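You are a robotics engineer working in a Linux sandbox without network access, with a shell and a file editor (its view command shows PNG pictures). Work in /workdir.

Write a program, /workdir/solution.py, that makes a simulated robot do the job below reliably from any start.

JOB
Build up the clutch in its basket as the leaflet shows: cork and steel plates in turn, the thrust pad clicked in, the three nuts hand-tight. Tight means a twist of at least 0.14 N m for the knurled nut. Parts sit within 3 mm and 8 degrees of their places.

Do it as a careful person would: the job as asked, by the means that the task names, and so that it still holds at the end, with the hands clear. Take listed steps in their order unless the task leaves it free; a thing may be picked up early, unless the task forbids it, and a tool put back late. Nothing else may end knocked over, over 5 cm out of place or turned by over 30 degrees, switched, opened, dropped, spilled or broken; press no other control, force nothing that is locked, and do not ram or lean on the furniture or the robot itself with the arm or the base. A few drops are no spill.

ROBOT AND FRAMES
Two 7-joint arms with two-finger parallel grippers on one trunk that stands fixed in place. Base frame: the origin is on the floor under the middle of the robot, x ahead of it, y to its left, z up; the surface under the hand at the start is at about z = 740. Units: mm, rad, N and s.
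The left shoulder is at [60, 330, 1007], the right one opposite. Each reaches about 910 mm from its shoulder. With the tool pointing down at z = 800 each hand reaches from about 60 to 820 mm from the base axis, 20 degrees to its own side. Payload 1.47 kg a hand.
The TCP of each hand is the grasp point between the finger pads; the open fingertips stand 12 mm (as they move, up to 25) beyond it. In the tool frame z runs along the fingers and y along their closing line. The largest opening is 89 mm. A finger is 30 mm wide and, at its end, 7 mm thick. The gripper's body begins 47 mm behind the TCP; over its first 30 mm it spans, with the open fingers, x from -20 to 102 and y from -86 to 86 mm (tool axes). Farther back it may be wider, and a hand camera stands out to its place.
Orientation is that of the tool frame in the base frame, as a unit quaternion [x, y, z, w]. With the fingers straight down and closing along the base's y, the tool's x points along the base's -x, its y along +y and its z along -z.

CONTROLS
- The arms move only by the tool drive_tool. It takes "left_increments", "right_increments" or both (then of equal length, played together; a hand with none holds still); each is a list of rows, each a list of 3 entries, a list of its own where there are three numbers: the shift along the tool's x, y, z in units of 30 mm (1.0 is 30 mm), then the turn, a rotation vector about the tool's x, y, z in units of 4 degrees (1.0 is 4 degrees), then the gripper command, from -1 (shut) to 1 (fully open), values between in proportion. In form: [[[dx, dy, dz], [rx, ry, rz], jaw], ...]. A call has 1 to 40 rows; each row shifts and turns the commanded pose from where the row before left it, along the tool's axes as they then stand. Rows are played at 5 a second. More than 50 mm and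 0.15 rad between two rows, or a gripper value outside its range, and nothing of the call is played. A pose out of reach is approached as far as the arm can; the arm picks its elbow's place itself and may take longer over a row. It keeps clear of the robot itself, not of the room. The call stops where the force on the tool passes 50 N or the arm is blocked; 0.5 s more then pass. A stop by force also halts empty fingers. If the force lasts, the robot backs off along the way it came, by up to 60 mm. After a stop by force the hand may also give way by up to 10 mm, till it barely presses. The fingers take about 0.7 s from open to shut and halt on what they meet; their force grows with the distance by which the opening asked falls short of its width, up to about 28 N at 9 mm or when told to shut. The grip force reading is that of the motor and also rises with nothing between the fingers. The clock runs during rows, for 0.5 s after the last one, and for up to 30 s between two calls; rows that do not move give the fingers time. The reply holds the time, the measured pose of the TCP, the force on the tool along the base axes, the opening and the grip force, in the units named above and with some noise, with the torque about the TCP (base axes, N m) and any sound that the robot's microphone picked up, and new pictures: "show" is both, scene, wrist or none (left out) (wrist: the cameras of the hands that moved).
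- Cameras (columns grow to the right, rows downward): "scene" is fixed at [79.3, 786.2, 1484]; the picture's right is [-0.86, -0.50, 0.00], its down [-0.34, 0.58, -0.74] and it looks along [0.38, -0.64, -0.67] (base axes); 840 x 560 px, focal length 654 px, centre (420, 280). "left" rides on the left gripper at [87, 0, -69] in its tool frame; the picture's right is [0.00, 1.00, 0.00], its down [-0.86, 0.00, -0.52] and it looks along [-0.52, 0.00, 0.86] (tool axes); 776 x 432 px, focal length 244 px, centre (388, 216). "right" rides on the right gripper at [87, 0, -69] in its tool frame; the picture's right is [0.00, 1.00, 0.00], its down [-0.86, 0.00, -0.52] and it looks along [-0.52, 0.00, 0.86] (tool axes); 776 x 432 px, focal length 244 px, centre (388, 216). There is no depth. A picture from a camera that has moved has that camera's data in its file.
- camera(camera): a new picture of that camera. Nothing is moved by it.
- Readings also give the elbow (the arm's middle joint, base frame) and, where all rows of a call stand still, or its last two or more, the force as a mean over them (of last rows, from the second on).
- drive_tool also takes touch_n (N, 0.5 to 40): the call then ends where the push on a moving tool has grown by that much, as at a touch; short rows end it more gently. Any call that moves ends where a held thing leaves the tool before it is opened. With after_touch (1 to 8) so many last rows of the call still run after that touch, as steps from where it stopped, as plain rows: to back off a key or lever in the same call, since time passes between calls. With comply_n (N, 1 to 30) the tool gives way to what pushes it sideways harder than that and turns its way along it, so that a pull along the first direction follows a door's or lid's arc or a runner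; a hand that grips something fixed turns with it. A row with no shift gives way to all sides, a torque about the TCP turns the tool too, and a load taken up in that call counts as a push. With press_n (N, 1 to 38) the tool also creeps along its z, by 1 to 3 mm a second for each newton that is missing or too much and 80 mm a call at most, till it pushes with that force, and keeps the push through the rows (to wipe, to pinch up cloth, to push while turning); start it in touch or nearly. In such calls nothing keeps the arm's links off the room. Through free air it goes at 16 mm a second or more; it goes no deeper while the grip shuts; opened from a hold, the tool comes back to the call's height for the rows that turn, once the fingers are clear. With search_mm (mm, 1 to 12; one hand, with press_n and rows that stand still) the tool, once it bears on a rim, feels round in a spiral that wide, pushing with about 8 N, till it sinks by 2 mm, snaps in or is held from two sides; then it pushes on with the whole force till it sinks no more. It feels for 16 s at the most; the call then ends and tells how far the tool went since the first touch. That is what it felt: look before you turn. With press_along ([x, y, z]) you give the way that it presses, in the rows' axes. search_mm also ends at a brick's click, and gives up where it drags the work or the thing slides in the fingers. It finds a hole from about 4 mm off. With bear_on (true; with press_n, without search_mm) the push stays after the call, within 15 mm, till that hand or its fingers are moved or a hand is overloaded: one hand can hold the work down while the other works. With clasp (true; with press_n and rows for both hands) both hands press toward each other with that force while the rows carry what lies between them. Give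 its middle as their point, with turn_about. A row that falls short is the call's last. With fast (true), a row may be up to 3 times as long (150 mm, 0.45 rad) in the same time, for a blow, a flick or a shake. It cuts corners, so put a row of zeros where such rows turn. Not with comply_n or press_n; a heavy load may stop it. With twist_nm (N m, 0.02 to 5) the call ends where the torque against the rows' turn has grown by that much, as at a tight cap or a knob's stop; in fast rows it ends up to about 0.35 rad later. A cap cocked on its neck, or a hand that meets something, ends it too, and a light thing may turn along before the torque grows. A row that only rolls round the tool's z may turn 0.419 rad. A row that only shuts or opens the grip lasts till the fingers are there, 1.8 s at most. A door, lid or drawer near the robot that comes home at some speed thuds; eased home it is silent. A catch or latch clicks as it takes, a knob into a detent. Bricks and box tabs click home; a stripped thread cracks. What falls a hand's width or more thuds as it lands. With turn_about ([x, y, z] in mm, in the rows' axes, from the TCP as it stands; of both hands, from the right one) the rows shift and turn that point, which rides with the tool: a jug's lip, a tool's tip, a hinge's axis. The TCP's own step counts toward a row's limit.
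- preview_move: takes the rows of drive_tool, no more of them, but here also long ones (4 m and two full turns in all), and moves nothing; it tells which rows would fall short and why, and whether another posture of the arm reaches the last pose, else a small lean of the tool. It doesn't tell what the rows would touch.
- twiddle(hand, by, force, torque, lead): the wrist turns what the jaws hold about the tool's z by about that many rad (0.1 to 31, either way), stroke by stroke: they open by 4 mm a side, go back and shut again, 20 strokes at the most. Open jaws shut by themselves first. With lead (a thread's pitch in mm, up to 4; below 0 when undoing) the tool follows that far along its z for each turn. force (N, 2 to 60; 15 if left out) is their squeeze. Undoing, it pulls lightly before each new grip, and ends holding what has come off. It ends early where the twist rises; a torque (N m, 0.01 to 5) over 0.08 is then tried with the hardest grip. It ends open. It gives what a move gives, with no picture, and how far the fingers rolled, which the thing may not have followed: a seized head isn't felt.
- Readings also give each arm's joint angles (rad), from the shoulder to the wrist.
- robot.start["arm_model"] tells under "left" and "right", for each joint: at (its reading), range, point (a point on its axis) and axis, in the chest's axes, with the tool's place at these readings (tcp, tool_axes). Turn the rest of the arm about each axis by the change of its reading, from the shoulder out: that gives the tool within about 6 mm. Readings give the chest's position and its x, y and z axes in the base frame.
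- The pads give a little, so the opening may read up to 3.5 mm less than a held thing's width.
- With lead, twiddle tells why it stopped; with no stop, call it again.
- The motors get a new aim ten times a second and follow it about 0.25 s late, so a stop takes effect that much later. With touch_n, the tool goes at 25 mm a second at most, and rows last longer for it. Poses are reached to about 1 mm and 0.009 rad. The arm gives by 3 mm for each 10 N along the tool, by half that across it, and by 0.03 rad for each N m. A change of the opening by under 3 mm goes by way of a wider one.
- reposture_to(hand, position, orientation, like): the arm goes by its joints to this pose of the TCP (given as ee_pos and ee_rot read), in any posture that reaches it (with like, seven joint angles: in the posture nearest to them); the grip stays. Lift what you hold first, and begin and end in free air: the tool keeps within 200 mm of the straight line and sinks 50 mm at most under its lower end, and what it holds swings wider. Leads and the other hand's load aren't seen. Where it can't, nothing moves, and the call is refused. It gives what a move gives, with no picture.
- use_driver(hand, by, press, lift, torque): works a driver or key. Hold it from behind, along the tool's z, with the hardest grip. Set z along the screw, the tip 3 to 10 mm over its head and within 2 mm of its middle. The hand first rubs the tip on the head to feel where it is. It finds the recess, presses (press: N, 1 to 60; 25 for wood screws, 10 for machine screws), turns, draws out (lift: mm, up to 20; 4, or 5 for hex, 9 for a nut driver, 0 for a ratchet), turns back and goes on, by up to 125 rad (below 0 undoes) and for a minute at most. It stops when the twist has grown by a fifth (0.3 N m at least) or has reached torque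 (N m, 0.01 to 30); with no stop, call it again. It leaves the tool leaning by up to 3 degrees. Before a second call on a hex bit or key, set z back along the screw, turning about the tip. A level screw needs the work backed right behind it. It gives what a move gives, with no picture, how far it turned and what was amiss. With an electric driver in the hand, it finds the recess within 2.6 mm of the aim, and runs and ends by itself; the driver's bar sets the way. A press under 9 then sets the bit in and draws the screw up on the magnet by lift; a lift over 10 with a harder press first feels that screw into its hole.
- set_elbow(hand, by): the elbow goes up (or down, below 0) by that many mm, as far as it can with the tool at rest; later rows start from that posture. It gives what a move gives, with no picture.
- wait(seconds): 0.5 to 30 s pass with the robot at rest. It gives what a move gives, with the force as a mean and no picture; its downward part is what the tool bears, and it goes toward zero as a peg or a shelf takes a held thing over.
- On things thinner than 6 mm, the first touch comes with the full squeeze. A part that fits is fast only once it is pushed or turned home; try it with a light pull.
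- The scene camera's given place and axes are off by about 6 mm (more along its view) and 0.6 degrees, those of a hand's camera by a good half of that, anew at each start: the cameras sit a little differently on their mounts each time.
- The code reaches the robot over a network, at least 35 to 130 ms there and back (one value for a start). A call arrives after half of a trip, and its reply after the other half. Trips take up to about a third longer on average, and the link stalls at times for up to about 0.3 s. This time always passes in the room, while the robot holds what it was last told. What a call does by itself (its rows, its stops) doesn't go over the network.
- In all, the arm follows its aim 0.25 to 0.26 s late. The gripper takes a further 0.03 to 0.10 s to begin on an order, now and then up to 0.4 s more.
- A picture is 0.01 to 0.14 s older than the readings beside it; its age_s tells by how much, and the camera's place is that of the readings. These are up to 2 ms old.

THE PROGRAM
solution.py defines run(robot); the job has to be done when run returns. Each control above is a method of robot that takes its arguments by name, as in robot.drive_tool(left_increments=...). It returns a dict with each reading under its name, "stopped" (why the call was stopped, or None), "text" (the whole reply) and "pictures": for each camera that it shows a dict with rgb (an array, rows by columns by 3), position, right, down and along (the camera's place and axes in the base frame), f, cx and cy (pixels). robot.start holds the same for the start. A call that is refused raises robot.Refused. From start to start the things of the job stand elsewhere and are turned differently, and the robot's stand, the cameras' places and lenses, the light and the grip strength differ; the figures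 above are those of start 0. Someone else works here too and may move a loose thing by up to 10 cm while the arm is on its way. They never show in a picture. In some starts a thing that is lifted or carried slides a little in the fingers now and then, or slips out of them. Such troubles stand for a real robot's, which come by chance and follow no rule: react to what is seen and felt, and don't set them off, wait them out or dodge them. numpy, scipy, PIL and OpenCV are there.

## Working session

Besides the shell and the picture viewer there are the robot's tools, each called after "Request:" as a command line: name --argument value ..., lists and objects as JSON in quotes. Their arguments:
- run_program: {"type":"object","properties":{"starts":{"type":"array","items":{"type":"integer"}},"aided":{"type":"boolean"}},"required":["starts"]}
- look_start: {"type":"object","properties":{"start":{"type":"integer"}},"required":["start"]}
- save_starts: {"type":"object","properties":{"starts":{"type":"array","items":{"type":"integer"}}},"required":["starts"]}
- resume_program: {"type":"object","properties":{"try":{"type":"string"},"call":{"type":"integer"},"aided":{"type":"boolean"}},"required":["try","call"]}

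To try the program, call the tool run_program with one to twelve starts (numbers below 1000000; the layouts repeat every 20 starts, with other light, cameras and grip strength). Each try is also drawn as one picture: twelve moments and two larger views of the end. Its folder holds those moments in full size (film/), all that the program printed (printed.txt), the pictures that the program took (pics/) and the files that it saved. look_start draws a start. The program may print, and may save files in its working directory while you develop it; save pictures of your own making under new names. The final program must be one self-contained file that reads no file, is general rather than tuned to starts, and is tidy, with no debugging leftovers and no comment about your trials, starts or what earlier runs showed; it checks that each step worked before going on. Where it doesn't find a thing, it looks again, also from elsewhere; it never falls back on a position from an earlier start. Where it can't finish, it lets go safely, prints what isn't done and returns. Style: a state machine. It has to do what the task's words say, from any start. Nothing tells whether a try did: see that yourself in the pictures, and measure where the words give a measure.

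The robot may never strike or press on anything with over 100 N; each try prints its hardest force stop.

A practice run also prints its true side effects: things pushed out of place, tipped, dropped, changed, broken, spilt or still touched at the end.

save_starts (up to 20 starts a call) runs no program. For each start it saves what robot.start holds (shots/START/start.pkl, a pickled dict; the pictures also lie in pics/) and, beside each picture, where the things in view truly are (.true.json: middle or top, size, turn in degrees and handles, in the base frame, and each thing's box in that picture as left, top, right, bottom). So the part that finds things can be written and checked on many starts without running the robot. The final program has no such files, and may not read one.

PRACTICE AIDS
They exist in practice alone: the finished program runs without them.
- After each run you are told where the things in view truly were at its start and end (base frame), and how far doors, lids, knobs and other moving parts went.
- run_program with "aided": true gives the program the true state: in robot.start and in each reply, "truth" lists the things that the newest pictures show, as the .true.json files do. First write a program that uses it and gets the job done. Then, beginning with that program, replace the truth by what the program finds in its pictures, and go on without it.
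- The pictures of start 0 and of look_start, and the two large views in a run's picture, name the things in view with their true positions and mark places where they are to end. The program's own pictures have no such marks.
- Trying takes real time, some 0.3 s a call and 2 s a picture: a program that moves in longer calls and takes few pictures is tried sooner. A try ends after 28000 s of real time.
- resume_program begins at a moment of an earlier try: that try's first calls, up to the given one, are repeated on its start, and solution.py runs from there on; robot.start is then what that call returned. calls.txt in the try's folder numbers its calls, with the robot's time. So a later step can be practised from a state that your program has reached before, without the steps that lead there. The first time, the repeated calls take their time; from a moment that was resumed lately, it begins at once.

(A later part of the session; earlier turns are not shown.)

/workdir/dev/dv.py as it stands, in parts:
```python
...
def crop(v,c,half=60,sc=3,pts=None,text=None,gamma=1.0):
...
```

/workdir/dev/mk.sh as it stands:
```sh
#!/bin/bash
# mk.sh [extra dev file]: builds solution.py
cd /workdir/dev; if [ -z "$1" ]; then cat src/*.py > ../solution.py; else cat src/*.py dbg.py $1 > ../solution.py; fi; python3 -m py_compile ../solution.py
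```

Request:
resume_program --try "030_start213" --call 1315 --aided true

```text
start 213: the program ran to its end; ended at 2037 s after 133 calls; force stops 0; side effects: none; picture: runs/035_start213/film.png
truly, at the start (base frame, mm): clutch basket middle [500.0, 70.0, 784.0], turned -90.0 degrees; thrust washer middle [558.0, 170.0, 762.0], turned -90.0 degrees; clutch hub middle [348.0, 70.0, 781.0], turned -70.0 degrees; cork plate middle [365.0, 260.0, 761.0], turned -60.0 degrees; steel plate middle [365.0, -120.0, 761.0], turned -78.0 degrees; cork plate middle [515.0, 260.0, 761.0], turned -63.0 degrees; steel plate middle [515.0, -120.0, 761.0], turned -107.0 degrees; cork plate middle [365.0, 400.0, 761.0], turned -57.0 degrees; steel plate middle [515.0, -260.0, 761.0], turned -40.0 degrees; cork plate middle [515.0, 400.0, 761.0], turned -61.0 degrees; pressure plate middle [365.0, -260.0, 769.0], turned -75.0 degrees; clutch spring middle [255.0, 88.0, 750.0], turned -174.0 degrees; clutch spring middle [403.0, -40.0, 762.0], turned 2.0 degrees; clutch spring middle [265.0, 207.0, 750.0], turned -152.0 degrees; thrust pad middle [260.0, -142.0, 747.0], turned -100.0 degrees; knurled nut middle [273.0, -217.0, 745.0], turned 76.0 degrees
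truly, at the end (base frame, mm): clutch basket middle [500.0, 70.0, 784.0], turned -90.0 degrees; clutch hub middle [500.0, 70.0, 819.0], turned -91.0 degrees; cork plate middle [500.0, 70.0, 794.0], turned -151.0 degrees; cork plate middle [500.0, 70.0, 803.0], turned 150.0 degrees; cork plate middle [500.0, 70.0, 799.0], turned 150.0 degrees; cork plate middle [500.0, 70.0, 807.0], turned 150.0 degrees; pressure plate middle [501.0, 70.0, 818.0], turned 30.0 degrees; clutch spring middle [501.0, 91.0, 827.0], turned -28.0 degrees; clutch spring middle [482.0, 60.0, 827.0], turned 121.0 degrees; clutch spring middle [518.0, 59.0, 827.0], turned -74.0 degrees; thrust pad middle [501.0, 70.0, 827.0], turned -113.0 degrees; knurled nut middle [501.0, 91.0, 842.0], turned -57.0 degrees; knurled nut middle [362.0, -202.0, 757.0], turned -47.0 degrees; knurled nut middle [482.0, 60.0, 842.0], turned 72.0 degrees; clutch parts board middle [440.0, 70.0, 750.0], turned -90.0 degrees; clutch leaflet middle [743.0, -12.0, 873.0], turned -93.0 degrees
[500.44660647  90.99948824 865.79772723]
screw_on start [-53.0, -90.0]
 loosened [77.0, -90.0]
 seated [-55.0, -90.0]
Nut 1 holds 0.22 N m.
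 end [-65.0, -91.0] inspect
screw_on start [-65.0, -91.0]
 loosened [63.0, -90.0]
 seated [-64.0, -90.0]
Nut 1 holds 0.22 N m.
 end [-67.0, -91.0] inspect
screw_on start [-67.0, -91.0]
 loosened [120.0, -90.0]
 seated [-57.0, -90.0]
Nut 1 holds 0.22 N m.
 end [-66.0, -91.0] inspect
screw_on start [-65.0, -91.0]
 loosened [50.0, -90.0]
 seated [-58.0, -90.0]
Nut 1 holds 0.18 N m.
 end [-68.0, -91.0] inspect
screw_on start [-68.0, -91.0]
 loosened [34.0, -91.0]
 seated [-56.0, -90.0]
Nut 1 holds 0.155 N m.
 end [-57.0, -91.0] inspect
```

```bash
cd /workdir/dev; ./mk.sh; python3 lint.py | grep -v "^unused [a-z]* in\|LOG"; grep -n "truth\|open(\|pickle\|LOG\|dbg\|imwrite\|savez\|np.save" ../solution.py; wc ../solution.py; cp ../solution.py final_v5.py; rm -rf src_v5; cp -r src src_v5; sed -n 1,60p ../solution.py
```

```text
unused globals {'run'}
unused methods {'__init__'}
undefined self. set()
long []
 1733  9990 83765 ../solution.py
"""Builds up the clutch in its basket as the leaflet shows.

The hand cameras find and measure every part. The left arm assembles; the right arm
brings over what the left cannot reach. Lengths are in mm, angles in degrees.
"""
import itertools
import math
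import re
from collections import namedtuple
from functools import cached_property

import cv2
import numpy as np
from scipy.ndimage import minimum_filter1d
from scipy.optimize import least_squares
from scipy.spatial.transform import Rotation

# ---------------------------------------------------------------- geometry

UP = np.array([0.0, 0.0, 1.0])
TOOL_DOWN = np.diag([-1.0, 1.0, -1.0])
CAMERA_IN_TOOL = np.array([86.65, 0.0, -69.2])
CAMERA_PITCH = 31.13
FULL_OPEN = 89.0


def turn(vector):
    """Rotation matrix of a rotation vector given in degrees."""
    return cv2.Rodrigues(np.radians(np.asarray(vector, float)))[0]


def turn_of(matrix):
    """Rotation vector, in degrees, of a rotation matrix."""
    return np.degrees(Rotation.from_matrix(matrix).as_rotvec())


def spin(angle):
    return turn([0, 0, angle])


def tool_down(yaw, lean=0.0):
    """Tool axes with the camera on the side yaw + 180; lean swings the fingertips toward yaw."""
    return spin(yaw) @ turn([0, -lean, 0]) @ TOOL_DOWN


def heading(angle):
    return np.array([math.cos(math.radians(angle)), math.sin(math.radians(angle)), 0.0])


def bearing(vector):
    return math.degrees(math.atan2(vector[1], vector[0]))


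def wrap(angle, period=360.0):
    return (angle + period / 2) % period - period / 2


def at_height(point, z):
    return np.array([point[0], point[1], z], float)
```

Request:
run_program --starts '[220,222,224,227,229,231,236,239,241,248,253,255]'

```text
start 220: the program ran to its end; ended at 1666 s after 1233 calls; force stops 0; side effects: none; picture: runs/036_start220/film.png
truly, at the start (base frame, mm): clutch basket middle [550.0, 70.0, 784.0], turned -90.0 degrees; thrust washer middle [608.0, 170.0, 762.0], turned -90.0 degrees; clutch hub middle [398.0, 70.0, 781.0], turned -70.0 degrees; cork plate middle [415.0, 260.0, 761.0], turned -60.0 degrees; steel plate middle [415.0, -120.0, 761.0], turned -78.0 degrees; cork plate middle [565.0, 260.0, 761.0], turned -63.0 degrees; steel plate middle [565.0, -120.0, 761.0], turned -107.0 degrees; cork plate middle [415.0, 400.0, 761.0], turned -57.0 degrees; steel plate middle [565.0, -260.0, 761.0], turned -40.0 degrees; cork plate middle [565.0, 400.0, 761.0], turned -61.0 degrees; pressure plate middle [352.0, -258.0, 761.0], turned 90.0 degrees; clutch spring middle [319.0, 208.0, 750.0], turned 61.0 degrees; clutch spring middle [302.0, 162.0, 750.0], turned 92.0 degrees; clutch spring middle [684.0, 306.0, 750.0], turned -84.0 degrees; thrust pad middle [562.0, -18.0, 759.0], turned -122.0 degrees; knurled nut middle [668.0, -25.0, 745.0], turned 133.0 degrees
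truly, at the end (base frame, mm): clutch basket middle [550.0, 70.0, 784.0], turned -90.0 degrees; clutch hub middle [550.0, 70.0, 819.0], turned -90.0 degrees; cork plate middle [550.0, 70.0, 794.0], turned 30.0 degrees; cork plate middle [550.0, 71.0, 803.0], turned 150.0 degrees; cork plate middle [550.0, 70.0, 799.0], turned 30.0 degrees; cork plate middle [550.0, 70.0, 807.0], turned 150.0 degrees; pressure plate middle [550.0, 70.0, 818.0], turned 30.0 degrees; clutch spring middle [550.0, 92.0, 827.0], turned 59.0 degrees; clutch spring middle [532.0, 59.0, 827.0], turned -43.0 degrees; clutch spring middle [568.0, 60.0, 827.0], turned 145.0 degrees; thrust pad middle [550.0, 70.0, 827.0], turned -41.0 degrees; knurled nut middle [568.0, 60.0, 842.0], turned -99.0 degrees; knurled nut middle [532.0, 60.0, 842.0], turned 23.0 degrees; knurled nut middle [550.0, 91.0, 842.0], turned -151.0 degrees
Trouble: the hub is not where it was seen
Trouble: the right arm did not arrive: stopped (right hand): the held thing left the tool; the commanded pose is now the measured one
The thrust pad has clicked in.
Nut 1 holds 0.22 N m.
Nut 2 holds 0.22 N m.
Trouble: the nut has slipped out of the fingers
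Trouble: the nut did not stay in the fingers
Nut 3 holds 0.22 N m.
The clutch is built up.

start 222: the program ran to its end; ended at 1520 s after 1066 calls; force stops 0; side effects: none; picture: runs/036_start222/film.png
truly, at the start (base frame, mm): clutch basket middle [550.0, 170.0, 784.0], turned -90.0 degrees; thrust washer middle [608.0, 270.0, 762.0], turned -90.0 degrees; clutch hub middle [355.0, 159.0, 781.0], turned 13.0 degrees; cork plate middle [415.0, 360.0, 761.0], turned -60.0 degrees; steel plate middle [415.0, -20.0, 761.0], turned -78.0 degrees; cork plate middle [565.0, 360.0, 761.0], turned -63.0 degrees; steel plate middle [565.0, -20.0, 761.0], turned -107.0 degrees; cork plate middle [415.0, 500.0, 761.0], turned -57.0 degrees; steel plate middle [565.0, -160.0, 761.0], turned -40.0 degrees; cork plate middle [565.0, 500.0, 761.0], turned -61.0 degrees; pressure plate middle [415.0, -202.0, 764.0], turned 0.0 degrees; clutch spring middle [309.0, 5.0, 750.0], turned 136.0 degrees; clutch spring middle [439.0, 132.0, 762.0], turned -32.0 degrees; clutch spring middle [310.0, 46.0, 747.0], turned -89.0 degrees; thrust pad middle [656.0, 248.0, 747.0], turned 60.0 degrees; knurled nut middle [312.0, -129.0, 745.0], turned 44.0 degrees
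truly, at the end (base frame, mm): clutch basket middle [550.0, 170.0, 784.0], turned -90.0 degrees; clutch hub middle [550.0, 170.0, 819.0], turned 30.0 degrees; cork plate middle [550.0, 170.0, 794.0], turned 150.0 degrees; cork plate middle [550.0, 170.0, 803.0], turned 150.0 degrees; cork plate middle [550.0, 170.0, 799.0], turned 150.0 degrees; cork plate middle [550.0, 170.0, 807.0], turned 150.0 degrees; pressure plate middle [550.0, 171.0, 818.0], turned 150.0 degrees; clutch spring middle [550.0, 191.0, 827.0], turned 133.0 degrees; clutch spring middle [532.0, 160.0, 827.0], turned 87.0 degrees; clutch spring middle [568.0, 160.0, 827.0], turned -165.0 degrees; thrust pad middle [550.0, 171.0, 827.0], turned -2.0 degrees; knurled nut middle [532.0, 160.0, 842.0], turned 4.0 degrees; knurled nut middle [550.0, 191.0, 842.0], turned 86.0 degrees; knurled nut middle [568.0, 159.0, 842.0], turned -80.0 degrees; clutch parts board middle [490.0, 170.0, 750.0], turned -90.0 degrees
Trouble: the thrust washer has slipped out of the fingers
The thrust pad has clicked in.
Nut 1 holds 0.22 N m.
Nut 2 holds 0.22 N m.
Nut 3 holds 0.22 N m.
The clutch is built up.

start 224: the program ran to its end; ended at 1754 s after 1295 calls; force stops 0; side effects: none; picture: runs/036_start224/film.png
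truly, at the start (base frame, mm): clutch basket middle [550.0, 170.0, 784.0], turned -90.0 degrees; thrust washer middle [608.0, 270.0, 762.0], turned -90.0 degrees; clutch hub middle [398.0, 170.0, 781.0], turned -70.0 degrees; cork plate middle [415.0, 360.0, 761.0], turned -60.0 degrees; steel plate middle [415.0, -20.0, 761.0], turned -78.0 degrees; cork plate middle [565.0, 360.0, 761.0], turned -63.0 degrees; steel plate middle [565.0, -20.0, 761.0], turned -107.0 degrees; cork plate middle [415.0, 500.0, 761.0], turned -57.0 degrees; steel plate middle [565.0, -160.0, 761.0], turned -40.0 degrees; cork plate middle [565.0, 500.0, 761.0], turned -61.0 degrees; pressure plate middle [423.0, -200.0, 764.0], turned -3.0 degrees; clutch spring middle [308.0, 36.0, 750.0], turned 15.0 degrees; clutch spring middle [313.0, 409.0, 750.0], turned -25.0 degrees; clutch spring middle [308.0, 142.0, 750.0], turned -163.0 degrees; thrust pad middle [654.0, 22.0, 747.0], turned 17.0 degrees; knurled nut middle [663.0, 100.0, 745.0], turned -103.0 degrees
truly, at the end (base frame, mm): clutch basket middle [550.0, 170.0, 784.0], turned -90.0 degrees; clutch hub middle [550.0, 170.0, 819.0], turned -90.0 degrees; cork plate middle [550.0, 170.0, 794.0], turned -150.0 degrees; cork plate middle [550.0, 170.0, 803.0], turned -90.0 degrees; cork plate middle [550.0, 170.0, 799.0], turned -90.0 degrees; cork plate middle [550.0, 170.0, 807.0], turned 150.0 degrees; pressure plate middle [550.0, 170.0, 818.0], turned 30.0 degrees; clutch spring middle [568.0, 159.0, 827.0], turned -116.0 degrees; clutch spring middle [550.0, 191.0, 827.0], turned -24.0 degrees; clutch spring middle [532.0, 160.0, 827.0], turned 103.0 degrees; thrust pad middle [550.0, 170.0, 827.0], turned 106.0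 degrees; knurled nut middle [568.0, 159.0, 842.0], turned 152.0 degrees; knurled nut middle [532.0, 159.0, 842.0], turned 146.0 degrees; knurled nut middle [551.0, 191.0, 842.0], turned -76.0 degrees; clutch parts board middle [490.0, 170.0, 750.0], turned -90.0 degrees
The thrust pad has clicked in.
Nut 1 holds 0.22 N m.
Trouble: the left arm did not arrive: stopped (left hand): the held thing left the tool; the commanded pose is now the measured one
Nut 2 holds 0.22 N m.
Nut 3 holds 0.22 N m.
The clutch is built up.

start 227: the program ran to its end; ended at 1834 s after 1268 calls; force stops 0; side effects: none; picture: runs/036_start227/film.png
truly, at the start (base frame, mm): clutch basket middle [500.0, 70.0, 784.0], turned -90.0 degrees; thrust washer middle [558.0, 170.0, 762.0], turned -90.0 degrees; clutch hub middle [327.0, 44.0, 781.0], turned 169.0 degrees; cork plate middle [365.0, 260.0, 761.0], turned -60.0 degrees; steel plate middle [365.0, -120.0, 761.0], turned -78.0 degrees; cork plate middle [515.0, 260.0, 761.0], turned -63.0 degrees; steel plate middle [515.0, -120.0, 761.0], turned -107.0 degrees; cork plate middle [365.0, 400.0, 761.0], turned -57.0 degrees; steel plate middle [515.0, -260.0, 761.0], turned -40.0 degrees; cork plate middle [515.0, 400.0, 761.0], turned -61.0 degrees; pressure plate middle [370.0, -279.0, 763.0], turned 96.0 degrees; clutch spring middle [489.0, 162.0, 762.0], turned -152.0 degrees; clutch spring middle [603.0, 12.0, 750.0], turned 22.0 degrees; clutch spring middle [445.0, 157.0, 762.0], turned 171.0 degrees; thrust pad middle [632.0, -127.0, 751.0], turned -170.0 degrees; knurled nut middle [265.0, -74.0, 750.0], turned -82.0 degrees
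truly, at the end (base frame, mm): clutch basket middle [500.0, 70.0, 784.0], turned -90.0 degrees; clutch hub middle [500.0, 70.0, 819.0], turned 152.0 degrees; cork plate middle [500.0, 70.0, 803.0], turned 150.0 degrees; cork plate middle [500.0, 70.0, 807.0], turned -150.0 degrees; pressure plate middle [500.0, 70.0, 818.0], turned 152.0 degrees; clutch spring middle [482.0, 59.0, 827.0], turned -34.0 degrees; clutch spring middle [518.0, 60.0, 827.0], turned -110.0 degrees; clutch spring middle [499.0, 91.0, 827.0], turned 169.0 degrees; thrust pad middle [500.0, 70.0, 827.0], turned 2.0 degrees; knurled nut middle [499.0, 91.0, 842.0], turned -67.0 degrees; knurled nut middle [482.0, 59.0, 842.0], turned 131.0 degrees; knurled nut middle [518.0, 60.0, 842.0], turned -157.0 degrees; clutch parts board middle [440.0, 70.0, 750.0], turned -90.0 degrees
Trouble: the thrust pad leaves the fingers no room
The thrust pad has clicked in.
Trouble: the nut offers no grip within reach
Nut 1 holds 0.22 N m.
Nut 2 holds 0.22 N m.
Nut 3 holds 0.22 N m.
The clutch is built up.

start 229: the program ran to its end; ended at 1562 s after 1103 calls; force stops 0; side effects: none; picture: runs/036_start229/film.png
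truly, at the start (base frame, mm): clutch basket middle [550.0, 120.0, 784.0], turned -90.0 degrees; thrust washer middle [608.0, 220.0, 762.0], turned -90.0 degrees; clutch hub middle [398.0, 120.0, 781.0], turned -70.0 degrees; cork plate middle [415.0, 310.0, 761.0], turned -60.0 degrees; steel plate middle [415.0, -70.0, 761.0], turned -78.0 degrees; cork plate middle [565.0, 310.0, 761.0], turned -63.0 degrees; steel plate middle [565.0, -70.0, 761.0], turned -107.0 degrees; cork plate middle [415.0, 450.0, 761.0], turned -57.0 degrees; steel plate middle [565.0, -210.0, 761.0], turned -40.0 degrees; cork plate middle [565.0, 450.0, 761.0], turned -61.0 degrees; pressure plate middle [415.0, -210.0, 769.0], turned -75.0 degrees; clutch spring middle [654.0, 145.0, 750.0], turned 79.0 degrees; clutch spring middle [315.0, 243.0, 750.0], turned 177.0 degrees; clutch spring middle [656.0, -30.0, 750.0], turned 8.0 degrees; thrust pad middle [637.0, 115.0, 759.0], turned -103.0 degrees; knurled nut middle [557.0, 26.0, 757.0], turned 18.0 degrees
truly, at the end (base frame, mm): clutch basket middle [550.0, 120.0, 784.0], turned -90.0 degrees; clutch hub middle [550.0, 120.0, 819.0], turned -90.0 degrees; cork plate middle [550.0, 120.0, 807.0], turned -150.0 degrees; pressure plate middle [550.0, 120.0, 818.0], turned 150.0 degrees; clutch spring middle [532.0, 110.0, 827.0], turned -22.0 degrees; clutch spring middle [550.0, 141.0, 827.0], turned 175.0 degrees; clutch spring middle [568.0, 110.0, 827.0], turned 148.0 degrees; thrust pad middle [550.0, 120.0, 827.0], turned -43.0 degrees; knurled nut middle [569.0, 110.0, 842.0], turned 57.0 degrees; knurled nut middle [532.0, 110.0, 842.0], turned -18.0 degrees; knurled nut middle [550.0, 141.0, 842.0], turned -50.0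 degrees; clutch parts board middle [490.0, 120.0, 750.0], turned -90.0 degrees
The thrust pad has clicked in.
Nut 1 holds 0.18 N m.
Nut 2 holds 0.155 N m.
Nut 3 holds 0.155 N m.
The clutch is built up.

start 231: the program ran to its end; ended at 2125 s after 1676 calls; force stops 0; side effects: none; picture: runs/036_start231/film.png
truly, at the start (base frame, mm): clutch basket middle [450.0, 120.0, 784.0], turned -90.0 degrees; thrust washer middle [508.0, 220.0, 762.0], turned -90.0 degrees; clutch hub middle [253.0, 116.0, 781.0], turned -93.0 degrees; cork plate middle [315.0, 310.0, 761.0], turned -60.0 degrees; steel plate middle [315.0, -70.0, 761.0], turned -78.0 degrees; cork plate middle [465.0, 310.0, 761.0], turned -63.0 degrees; steel plate middle [465.0, -70.0, 761.0], turned -107.0 degrees; cork plate middle [315.0, 450.0, 761.0], turned -57.0 degrees; steel plate middle [465.0, -210.0, 761.0], turned -40.0 degrees; cork plate middle [465.0, 450.0, 761.0], turned -61.0 degrees; pressure plate middle [271.0, -297.0, 757.0], turned -122.0 degrees; clutch spring middle [308.0, 41.0, 762.0], turned 37.0 degrees; clutch spring middle [575.0, 171.0, 747.0], turned 85.0 degrees; clutch spring middle [359.0, 89.0, 762.0], turned 12.0 degrees; thrust pad middle [579.0, -117.0, 747.0], turned 179.0 degrees; knurled nut middle [344.0, 174.0, 757.0], turned 151.0 degrees
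truly, at the end (base frame, mm): clutch basket middle [450.0, 120.0, 784.0], turned -90.0 degrees; clutch hub middle [450.0, 120.0, 819.0], turned -90.0 degrees; cork plate middle [450.0, 120.0, 807.0], turned 150.0 degrees; pressure plate middle [450.0, 120.0, 818.0], turned -90.0 degrees; clutch spring middle [450.0, 141.0, 827.0], turned 35.0 degrees; clutch spring middle [468.0, 110.0, 827.0], turned -85.0 degrees; clutch spring middle [432.0, 110.0, 827.0], turned 60.0 degrees; thrust pad middle [450.0, 120.0, 827.0], turned -140.0 degrees; knurled nut middle [450.0, 141.0, 842.0], turned -163.0 degrees; knurled nut middle [432.0, 110.0, 842.0], turned 71.0 degrees; knurled nut middle [468.0, 110.0, 842.0], turned -52.0 degrees; clutch parts board middle [390.0, 120.0, 750.0], turned -90.0 degrees
Trouble: the thrust pad is not where it was seen
The thrust pad has clicked in.
Trouble: the spring did not stay in the fingers
Trouble: the spring did not stay in the fingers
Trouble: the spring did not stay in the fingers
Trouble: the spring did not stay in the fingers
Nut 1 holds 0.22 N m.
Nut 2 holds 0.22 N m.
Nut 3 holds 0.22 N m.
The clutch is built up.

start 236: the program ran to its end; ended at 1490 s after 1053 calls; force stops 0; side effects: none; picture: runs/036_start236/film.png
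truly, at the start (base frame, mm): clutch basket middle [450.0, 170.0, 784.0], turned -90.0 degrees; thrust washer middle [508.0, 270.0, 762.0], turned -90.0 degrees; clutch hub middle [298.0, 170.0, 781.0], turned -70.0 degrees; cork plate middle [315.0, 360.0, 761.0], turned -60.0 degrees; steel plate middle [315.0, -20.0, 761.0], turned -78.0 degrees; cork plate middle [465.0, 360.0, 761.0], turned -63.0 degrees; steel plate middle [465.0, -20.0, 761.0], turned -107.0 degrees; cork plate middle [315.0, 500.0, 761.0], turned -57.0 degrees; steel plate middle [465.0, -160.0, 761.0], turned -40.0 degrees; cork plate middle [465.0, 500.0, 761.0], turned -61.0 degrees; pressure plate middle [246.0, -214.0, 758.0], turned 67.0 degrees; clutch spring middle [205.0, 143.0, 750.0], turned 180.0 degrees; clutch spring middle [574.0, 403.0, 750.0], turned -117.0 degrees; clutch spring middle [216.0, 340.0, 750.0], turned 30.0 degrees; thrust pad middle [526.0, 76.0, 759.0], turned 9.0 degrees; knurled nut middle [220.0, -115.0, 745.0], turned -116.0 degrees
truly, at the end (base frame, mm): clutch basket middle [450.0, 170.0, 784.0], turned -90.0 degrees; clutch hub middle [450.0, 170.0, 819.0], turned -90.0 degrees; cork plate middle [450.0, 170.0, 803.0], turned 150.0 degrees; cork plate middle [450.0, 170.0, 807.0], turned 150.0 degrees; pressure plate middle [450.0, 170.0, 818.0], turned -90.0 degrees; clutch spring middle [450.0, 191.0, 827.0], turned 12.0 degrees; clutch spring middle [432.0, 159.0, 827.0], turned 2.0 degrees; clutch spring middle [468.0, 160.0, 827.0], turned 102.0 degrees; thrust pad middle [450.0, 170.0, 827.0], turned -61.0 degrees; knurled nut middle [432.0, 159.0, 842.0], turned 117.0 degrees; knurled nut middle [450.0, 191.0, 842.0], turned 64.0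 degrees; knurled nut middle [468.0, 159.0, 842.0], turned -106.0 degrees; clutch parts board middle [390.0, 170.0, 750.0], turned -90.0 degrees
The thrust pad has clicked in.
Nut 1 holds 0.22 N m.
Nut 2 holds 0.22 N m.
Nut 3 holds 0.22 N m.
The clutch is built up.

start 239: the program ran to its end; ended at 1718 s after 1228 calls; force stops 0; side effects: none; picture: runs/036_start239/film.png
truly, at the start (base frame, mm): clutch basket middle [500.0, 70.0, 784.0], turned -90.0 degrees; thrust washer middle [558.0, 170.0, 762.0], turned -90.0 degrees; clutch hub middle [348.0, 70.0, 781.0], turned -70.0 degrees; cork plate middle [365.0, 260.0, 761.0], turned -60.0 degrees; steel plate middle [365.0, -120.0, 761.0], turned -78.0 degrees; cork plate middle [515.0, 260.0, 761.0], turned -63.0 degrees; steel plate middle [515.0, -120.0, 761.0], turned -107.0 degrees; cork plate middle [365.0, 400.0, 761.0], turned -57.0 degrees; steel plate middle [515.0, -260.0, 761.0], turned -40.0 degrees; cork plate middle [515.0, 400.0, 761.0], turned -61.0 degrees; pressure plate middle [359.0, -359.0, 756.0], turned -120.0 degrees; clutch spring middle [377.0, 160.0, 762.0], turned -112.0 degrees; clutch spring middle [248.0, 50.0, 750.0], turned 179.0 degrees; clutch spring middle [590.0, 113.0, 762.0], turned 14.0 degrees; thrust pad middle [461.0, -19.0, 759.0], turned 140.0 degrees; knurled nut middle [272.0, -29.0, 745.0], turned -54.0 degrees
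truly, at the end (base frame, mm): clutch basket middle [500.0, 70.0, 784.0], turned -90.0 degrees; clutch hub middle [500.0, 70.0, 819.0], turned -90.0 degrees; cork plate middle [500.0, 70.0, 794.0], turned -151.0 degrees; cork plate middle [500.0, 70.0, 803.0], turned 149.0 degrees; cork plate middle [500.0, 70.0, 799.0], turned 149.0 degrees; cork plate middle [500.0, 70.0, 807.0], turned 150.0 degrees; pressure plate middle [500.0, 70.0, 818.0], turned 30.0 degrees; clutch spring middle [482.0, 60.0, 827.0], turned 16.0 degrees; clutch spring middle [500.0, 91.0, 827.0], turned -93.0 degrees; clutch spring middle [518.0, 59.0, 827.0], turned -179.0 degrees; thrust pad middle [500.0, 70.0, 827.0], turned -115.0 degrees; knurled nut middle [500.0, 91.0, 842.0], turned 178.0 degrees; knurled nut middle [482.0, 60.0, 842.0], turned -146.0 degrees; knurled nut middle [518.0, 59.0, 842.0], turned -115.0 degrees; clutch parts board middle [440.0, 70.0, 750.0], turned -90.0 degrees
The thrust pad has clicked in.
Trouble: the left arm did not arrive: stopped (left hand): the held thing left the tool; the commanded pose is now the measured one
Nut 1 holds 0.22 N m.
Nut 2 holds 0.155 N m.
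Nut 3 holds 0.22 N m.
The clutch is built up.

start 241: the program ran to its end; ended at 1650 s after 1172 calls; force stops 0; side effects: none; picture: runs/036_start241/film.png
truly, at the start (base frame, mm): clutch basket middle [450.0, 120.0, 784.0], turned -90.0 degrees; thrust washer middle [508.0, 220.0, 762.0], turned -90.0 degrees; clutch hub middle [245.0, 158.0, 781.0], turned -26.0 degrees; cork plate middle [315.0, 310.0, 761.0], turned -60.0 degrees; steel plate middle [315.0, -70.0, 761.0], turned -78.0 degrees; cork plate middle [465.0, 310.0, 761.0], turned -63.0 degrees; steel plate middle [465.0, -70.0, 761.0], turned -107.0 degrees; cork plate middle [315.0, 450.0, 761.0], turned -57.0 degrees; steel plate middle [465.0, -210.0, 761.0], turned -40.0 degrees; cork plate middle [465.0, 450.0, 761.0], turned -61.0 degrees; pressure plate middle [248.0, -270.0, 758.0], turned 69.0 degrees; clutch spring middle [205.0, 70.0, 750.0], turned 149.0 degrees; clutch spring middle [205.0, 422.0, 750.0], turned 179.0 degrees; clutch spring middle [347.0, 64.0, 762.0], turned 53.0 degrees; thrust pad middle [574.0, 15.0, 747.0], turned -129.0 degrees; knurled nut middle [204.0, -28.0, 745.0], turned 141.0 degrees
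truly, at the end (base frame, mm): clutch basket middle [450.0, 120.0, 784.0], turned -90.0 degrees; clutch hub middle [450.0, 121.0, 819.0], turned -90.0 degrees; cork plate middle [450.0, 120.0, 803.0], turned 150.0 degrees; cork plate middle [450.0, 120.0, 807.0], turned -90.0 degrees; pressure plate middle [450.0, 120.0, 818.0], turned -90.0 degrees; clutch spring middle [450.0, 141.0, 827.0], turned -61.0 degrees; clutch spring middle [468.0, 110.0, 827.0], turned -131.0 degrees; clutch spring middle [432.0, 110.0, 827.0], turned 172.0 degrees; thrust pad middle [450.0, 120.0, 827.0], turned -57.0 degrees; knurled nut middle [432.0, 110.0, 842.0], turned 107.0 degrees; knurled nut middle [450.0, 142.0, 842.0], turned 29.0 degrees; knurled nut middle [468.0, 110.0, 842.0], turned 105.0 degrees; clutch parts board middle [390.0, 120.0, 750.0], turned -90.0 degrees
Trouble: the cork plate has slipped out of the fingers
The thrust pad has clicked in.
Nut 1 holds 0.22 N m.
Nut 2 holds 0.18 N m.
Nut 3 holds 0.22 N m.
The clutch is built up.

start 248: the program ran to its end; ended at 1598 s after 1173 calls; force stops 0; side effects: none; picture: runs/036_start248/film.png
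truly, at the start (base frame, mm): clutch basket middle [617.0, 41.0, 784.0], turned 105.0 degrees; thrust washer middle [658.0, 170.0, 762.0], turned -90.0 degrees; clutch hub middle [395.0, 31.0, 781.0], turned -108.0 degrees; cork plate middle [465.0, 260.0, 761.0], turned -60.0 degrees; steel plate middle [465.0, -120.0, 761.0], turned -78.0 degrees; cork plate middle [615.0, 260.0, 761.0], turned -63.0 degrees; steel plate middle [615.0, -120.0, 761.0], turned -107.0 degrees; cork plate middle [465.0, 400.0, 761.0], turned -57.0 degrees; steel plate middle [615.0, -260.0, 761.0], turned -40.0 degrees; cork plate middle [615.0, 400.0, 761.0], turned -61.0 degrees; pressure plate middle [461.0, -285.0, 763.0], turned 17.0 degrees; clutch spring middle [416.0, 132.0, 762.0], turned 136.0 degrees; clutch spring middle [508.0, 47.0, 762.0], turned -70.0 degrees; clutch spring middle [366.0, 331.0, 750.0], turned -178.0 degrees; thrust pad middle [720.0, -234.0, 747.0], turned -167.0 degrees; knurled nut middle [704.0, -78.0, 751.0], turned -80.0 degrees
truly, at the end (base frame, mm): clutch basket middle [617.0, 41.0, 784.0], turned 105.0 degrees; clutch hub middle [617.0, 41.0, 819.0], turned -135.0 degrees; cork plate middle [616.0, 41.0, 794.0], turned 165.0 degrees; cork plate middle [617.0, 41.0, 807.0], turned -135.0 degrees; pressure plate middle [617.0, 41.0, 818.0], turned 104.0 degrees; clutch spring middle [597.0, 46.0, 827.0], turned -151.0 degrees; clutch spring middle [622.0, 21.0, 827.0], turned 93.0 degrees; clutch spring middle [631.0, 56.0, 827.0], turned 136.0 degrees; thrust pad middle [617.0, 41.0, 827.0], turned -136.0 degrees; knurled nut middle [622.0, 21.0, 842.0], turned -38.0 degrees; knurled nut middle [632.0, 56.0, 842.0], turned -88.0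 degrees; knurled nut middle [596.0, 46.0, 842.0], turned 168.0 degrees
Trouble: the thrust pad has been moved
The thrust pad has clicked in.
Nut 1 holds 0.22 N m.
Nut 2 holds 0.22 N m.
Nut 3 holds 0.22 N m.
The clutch is built up.

start 253: the program ran to its end; ended at 2113 s after 1530 calls; force stops 0; side effects: none; picture: runs/036_start253/film.png
truly, at the start (base frame, mm): clutch basket middle [500.0, 70.0, 784.0], turned -90.0 degrees; thrust washer middle [558.0, 170.0, 762.0], turned -90.0 degrees; clutch hub middle [348.0, 70.0, 781.0], turned -70.0 degrees; cork plate middle [365.0, 260.0, 761.0], turned -60.0 degrees; steel plate middle [365.0, -120.0, 761.0], turned -78.0 degrees; cork plate middle [515.0, 260.0, 761.0], turned -63.0 degrees; steel plate middle [515.0, -120.0, 761.0], turned -107.0 degrees; cork plate middle [365.0, 400.0, 761.0], turned -57.0 degrees; steel plate middle [515.0, -260.0, 761.0], turned -40.0 degrees; cork plate middle [515.0, 400.0, 761.0], turned -61.0 degrees; pressure plate middle [365.0, -260.0, 769.0], turned -75.0 degrees; clutch spring middle [255.0, 88.0, 750.0], turned -174.0 degrees; clutch spring middle [403.0, -40.0, 762.0], turned 2.0 degrees; clutch spring middle [265.0, 207.0, 750.0], turned -152.0 degrees; thrust pad middle [260.0, -142.0, 747.0], turned -100.0 degrees; knurled nut middle [273.0, -217.0, 745.0], turned 76.0 degrees
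truly, at the end (base frame, mm): clutch basket middle [500.0, 70.0, 784.0], turned -90.0 degrees; cork plate middle [500.0, 70.0, 807.0], turned 150.0 degrees; pressure plate middle [500.0, 70.0, 818.0], turned 148.0 degrees; knurled nut middle [603.0, 16.0, 749.0], turned 91.0 degrees; clutch parts board middle [440.0, 70.0, 750.0], turned -90.0 degrees
The thrust pad has clicked in.
Nut 1 holds 0.22 N m.
Trouble: the nut offers no grip within reach
Nut 2 holds 0.18 N m.
Trouble: the nut offers no grip within reach
Trouble: the nut offers no grip within reach
Trouble: the nut offers no grip within reach
Trouble: the nut offers no grip within reach
Trouble: the nut offers no grip within reach
Trouble: the nut is not where it was seen
Trouble: the nut is not where it was seen
Trouble: the nut is not where it was seen
Trouble: the nut is not where it was seen
Not fitted: nut

start 255: the program ran to its end; ended at 1730 s after 1236 calls; force stops 0; side effects: none; picture: runs/036_start255/film.png
truly, at the start (base frame, mm): clutch basket middle [458.0, 75.0, 784.0], turned -90.0 degrees; thrust washer middle [516.0, 175.0, 762.0], turned -90.0 degrees; clutch hub middle [306.0, 75.0, 781.0], turned -70.0 degrees; cork plate middle [323.0, 265.0, 761.0], turned -60.0 degrees; steel plate middle [323.0, -115.0, 761.0], turned -78.0 degrees; cork plate middle [473.0, 265.0, 761.0], turned -63.0 degrees; steel plate middle [473.0, -115.0, 761.0], turned -107.0 degrees; cork plate middle [324.0, 405.0, 761.0], turned -57.0 degrees; steel plate middle [473.0, -255.0, 761.0], turned -40.0 degrees; cork plate middle [474.0, 405.0, 761.0], turned -61.0 degrees; pressure plate middle [261.0, -333.0, 757.0], turned 138.0 degrees; clutch spring middle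 [207.0, 288.0, 750.0], turned -165.0 degrees; clutch spring middle [198.0, 8.0, 750.0], turned 111.0 degrees; clutch spring middle [223.0, -3.0, 747.0], turned -110.0 degrees; thrust pad middle [428.0, 158.0, 759.0], turned -2.0 degrees; knurled nut middle [270.0, -17.0, 757.0], turned -90.0 degrees
truly, at the end (base frame, mm): clutch basket middle [458.0, 75.0, 784.0], turned -90.0 degrees; clutch hub middle [458.0, 75.0, 819.0], turned -91.0 degrees; cork plate middle [458.0, 75.0, 807.0], turned 150.0 degrees; pressure plate middle [458.0, 74.0, 818.0], turned -91.0 degrees; clutch spring middle [476.0, 64.0, 827.0], turned -80.0 degrees; clutch spring middle [440.0, 65.0, 827.0], turned 66.0 degrees; clutch spring middle [458.0, 96.0, 827.0], turned -66.0 degrees; thrust pad middle [458.0, 74.0, 827.0], turned -123.0 degrees; knurled nut middle [459.0, 96.0, 842.0], turned -44.0 degrees; knurled nut middle [476.0, 64.0, 842.0], turned -64.0 degrees; knurled nut middle [440.0, 65.0, 842.0], turned -129.0 degrees; clutch parts board middle [398.0, 75.0, 750.0], turned -90.0 degrees
Trouble: the left arm did not arrive: stopped (left hand): the held thing left the tool; the commanded pose is now the measured one
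Trouble: the left arm did not arrive: stopped (left hand): the held thing left the tool; the commanded pose is now the measured one
The thrust pad has clicked in.
Nut 1 holds 0.18 N m.
Nut 2 holds 0.22 N m.
Trouble: the nut is not where it was seen
Nut 3 holds 0.22 N m.
The clutch is built up.
```

```bash
cd /workdir; python3 - <<'E'
import glob,os
from PIL import Image, ImageDraw
S=[220,222,224,227,229,231,236,239,241,248,253,255]
W,H=480,300
im=Image.new('RGB',(W*4,H*3))
im2=Image.new('RGB',(W*4,H*3))
for i,s in enumerate(S):
    d=f'runs/036_start{s}'
    f=sorted(glob.glob(d+'/film/*.png'))[-1]
    a=Image.open(f).convert('RGB').resize((W,H)); ImageDraw.Draw(a).text((5,5),str(s),fill=(255,255,0)); im.paste(a,(W*(i%4),H*(i//4)))
    p=sorted(glob.glob(d+'/pics/*_left.png'),key=lambda x:int(os.path.basename(x).split('_')[0]))[-1]
    a=Image.open(p).convert('RGB'); w,h=a.size; a=a.crop((w//2-180,h//2-130,w//2+180,h//2+95)).resize((W,H)); ImageDraw.Draw(a).text((5,5),str(s),fill=(255,255,0)); im2.paste(a,(W*(i%4),H*(i//4)))
im.save('/tmp/end036a.png'); im2.save('/tmp/end036b.png')
E
ls runs/036_start253 runs/036_start253/film; ls runs/036_start253/pics | wc -l; head -3 runs/036_start253/calls.txt; tail -5 runs/036_start253/calls.txt
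```

```text
runs/036_start253:
calls.txt
film
film.png
pics
printed.txt
solution.py

runs/036_start253/film:
00_0s.png
01_49s.png
02_98s.png
03_199s.png
04_315s.png
05_492s.png
06_681s.png
07_840s.png
08_1037s.png
09_1421s.png
10_1745s.png
11_2113s.png
776
1 0.1 s camera
2 2.6 s reposture_to
3 4.2 s reposture_to
1518 2102.6 s camera
1519 2103.7 s reposture_to
1520 2104.6 s drive_tool
1521 2106.4 s drive_tool
1522 2112.7 s reposture_to
```

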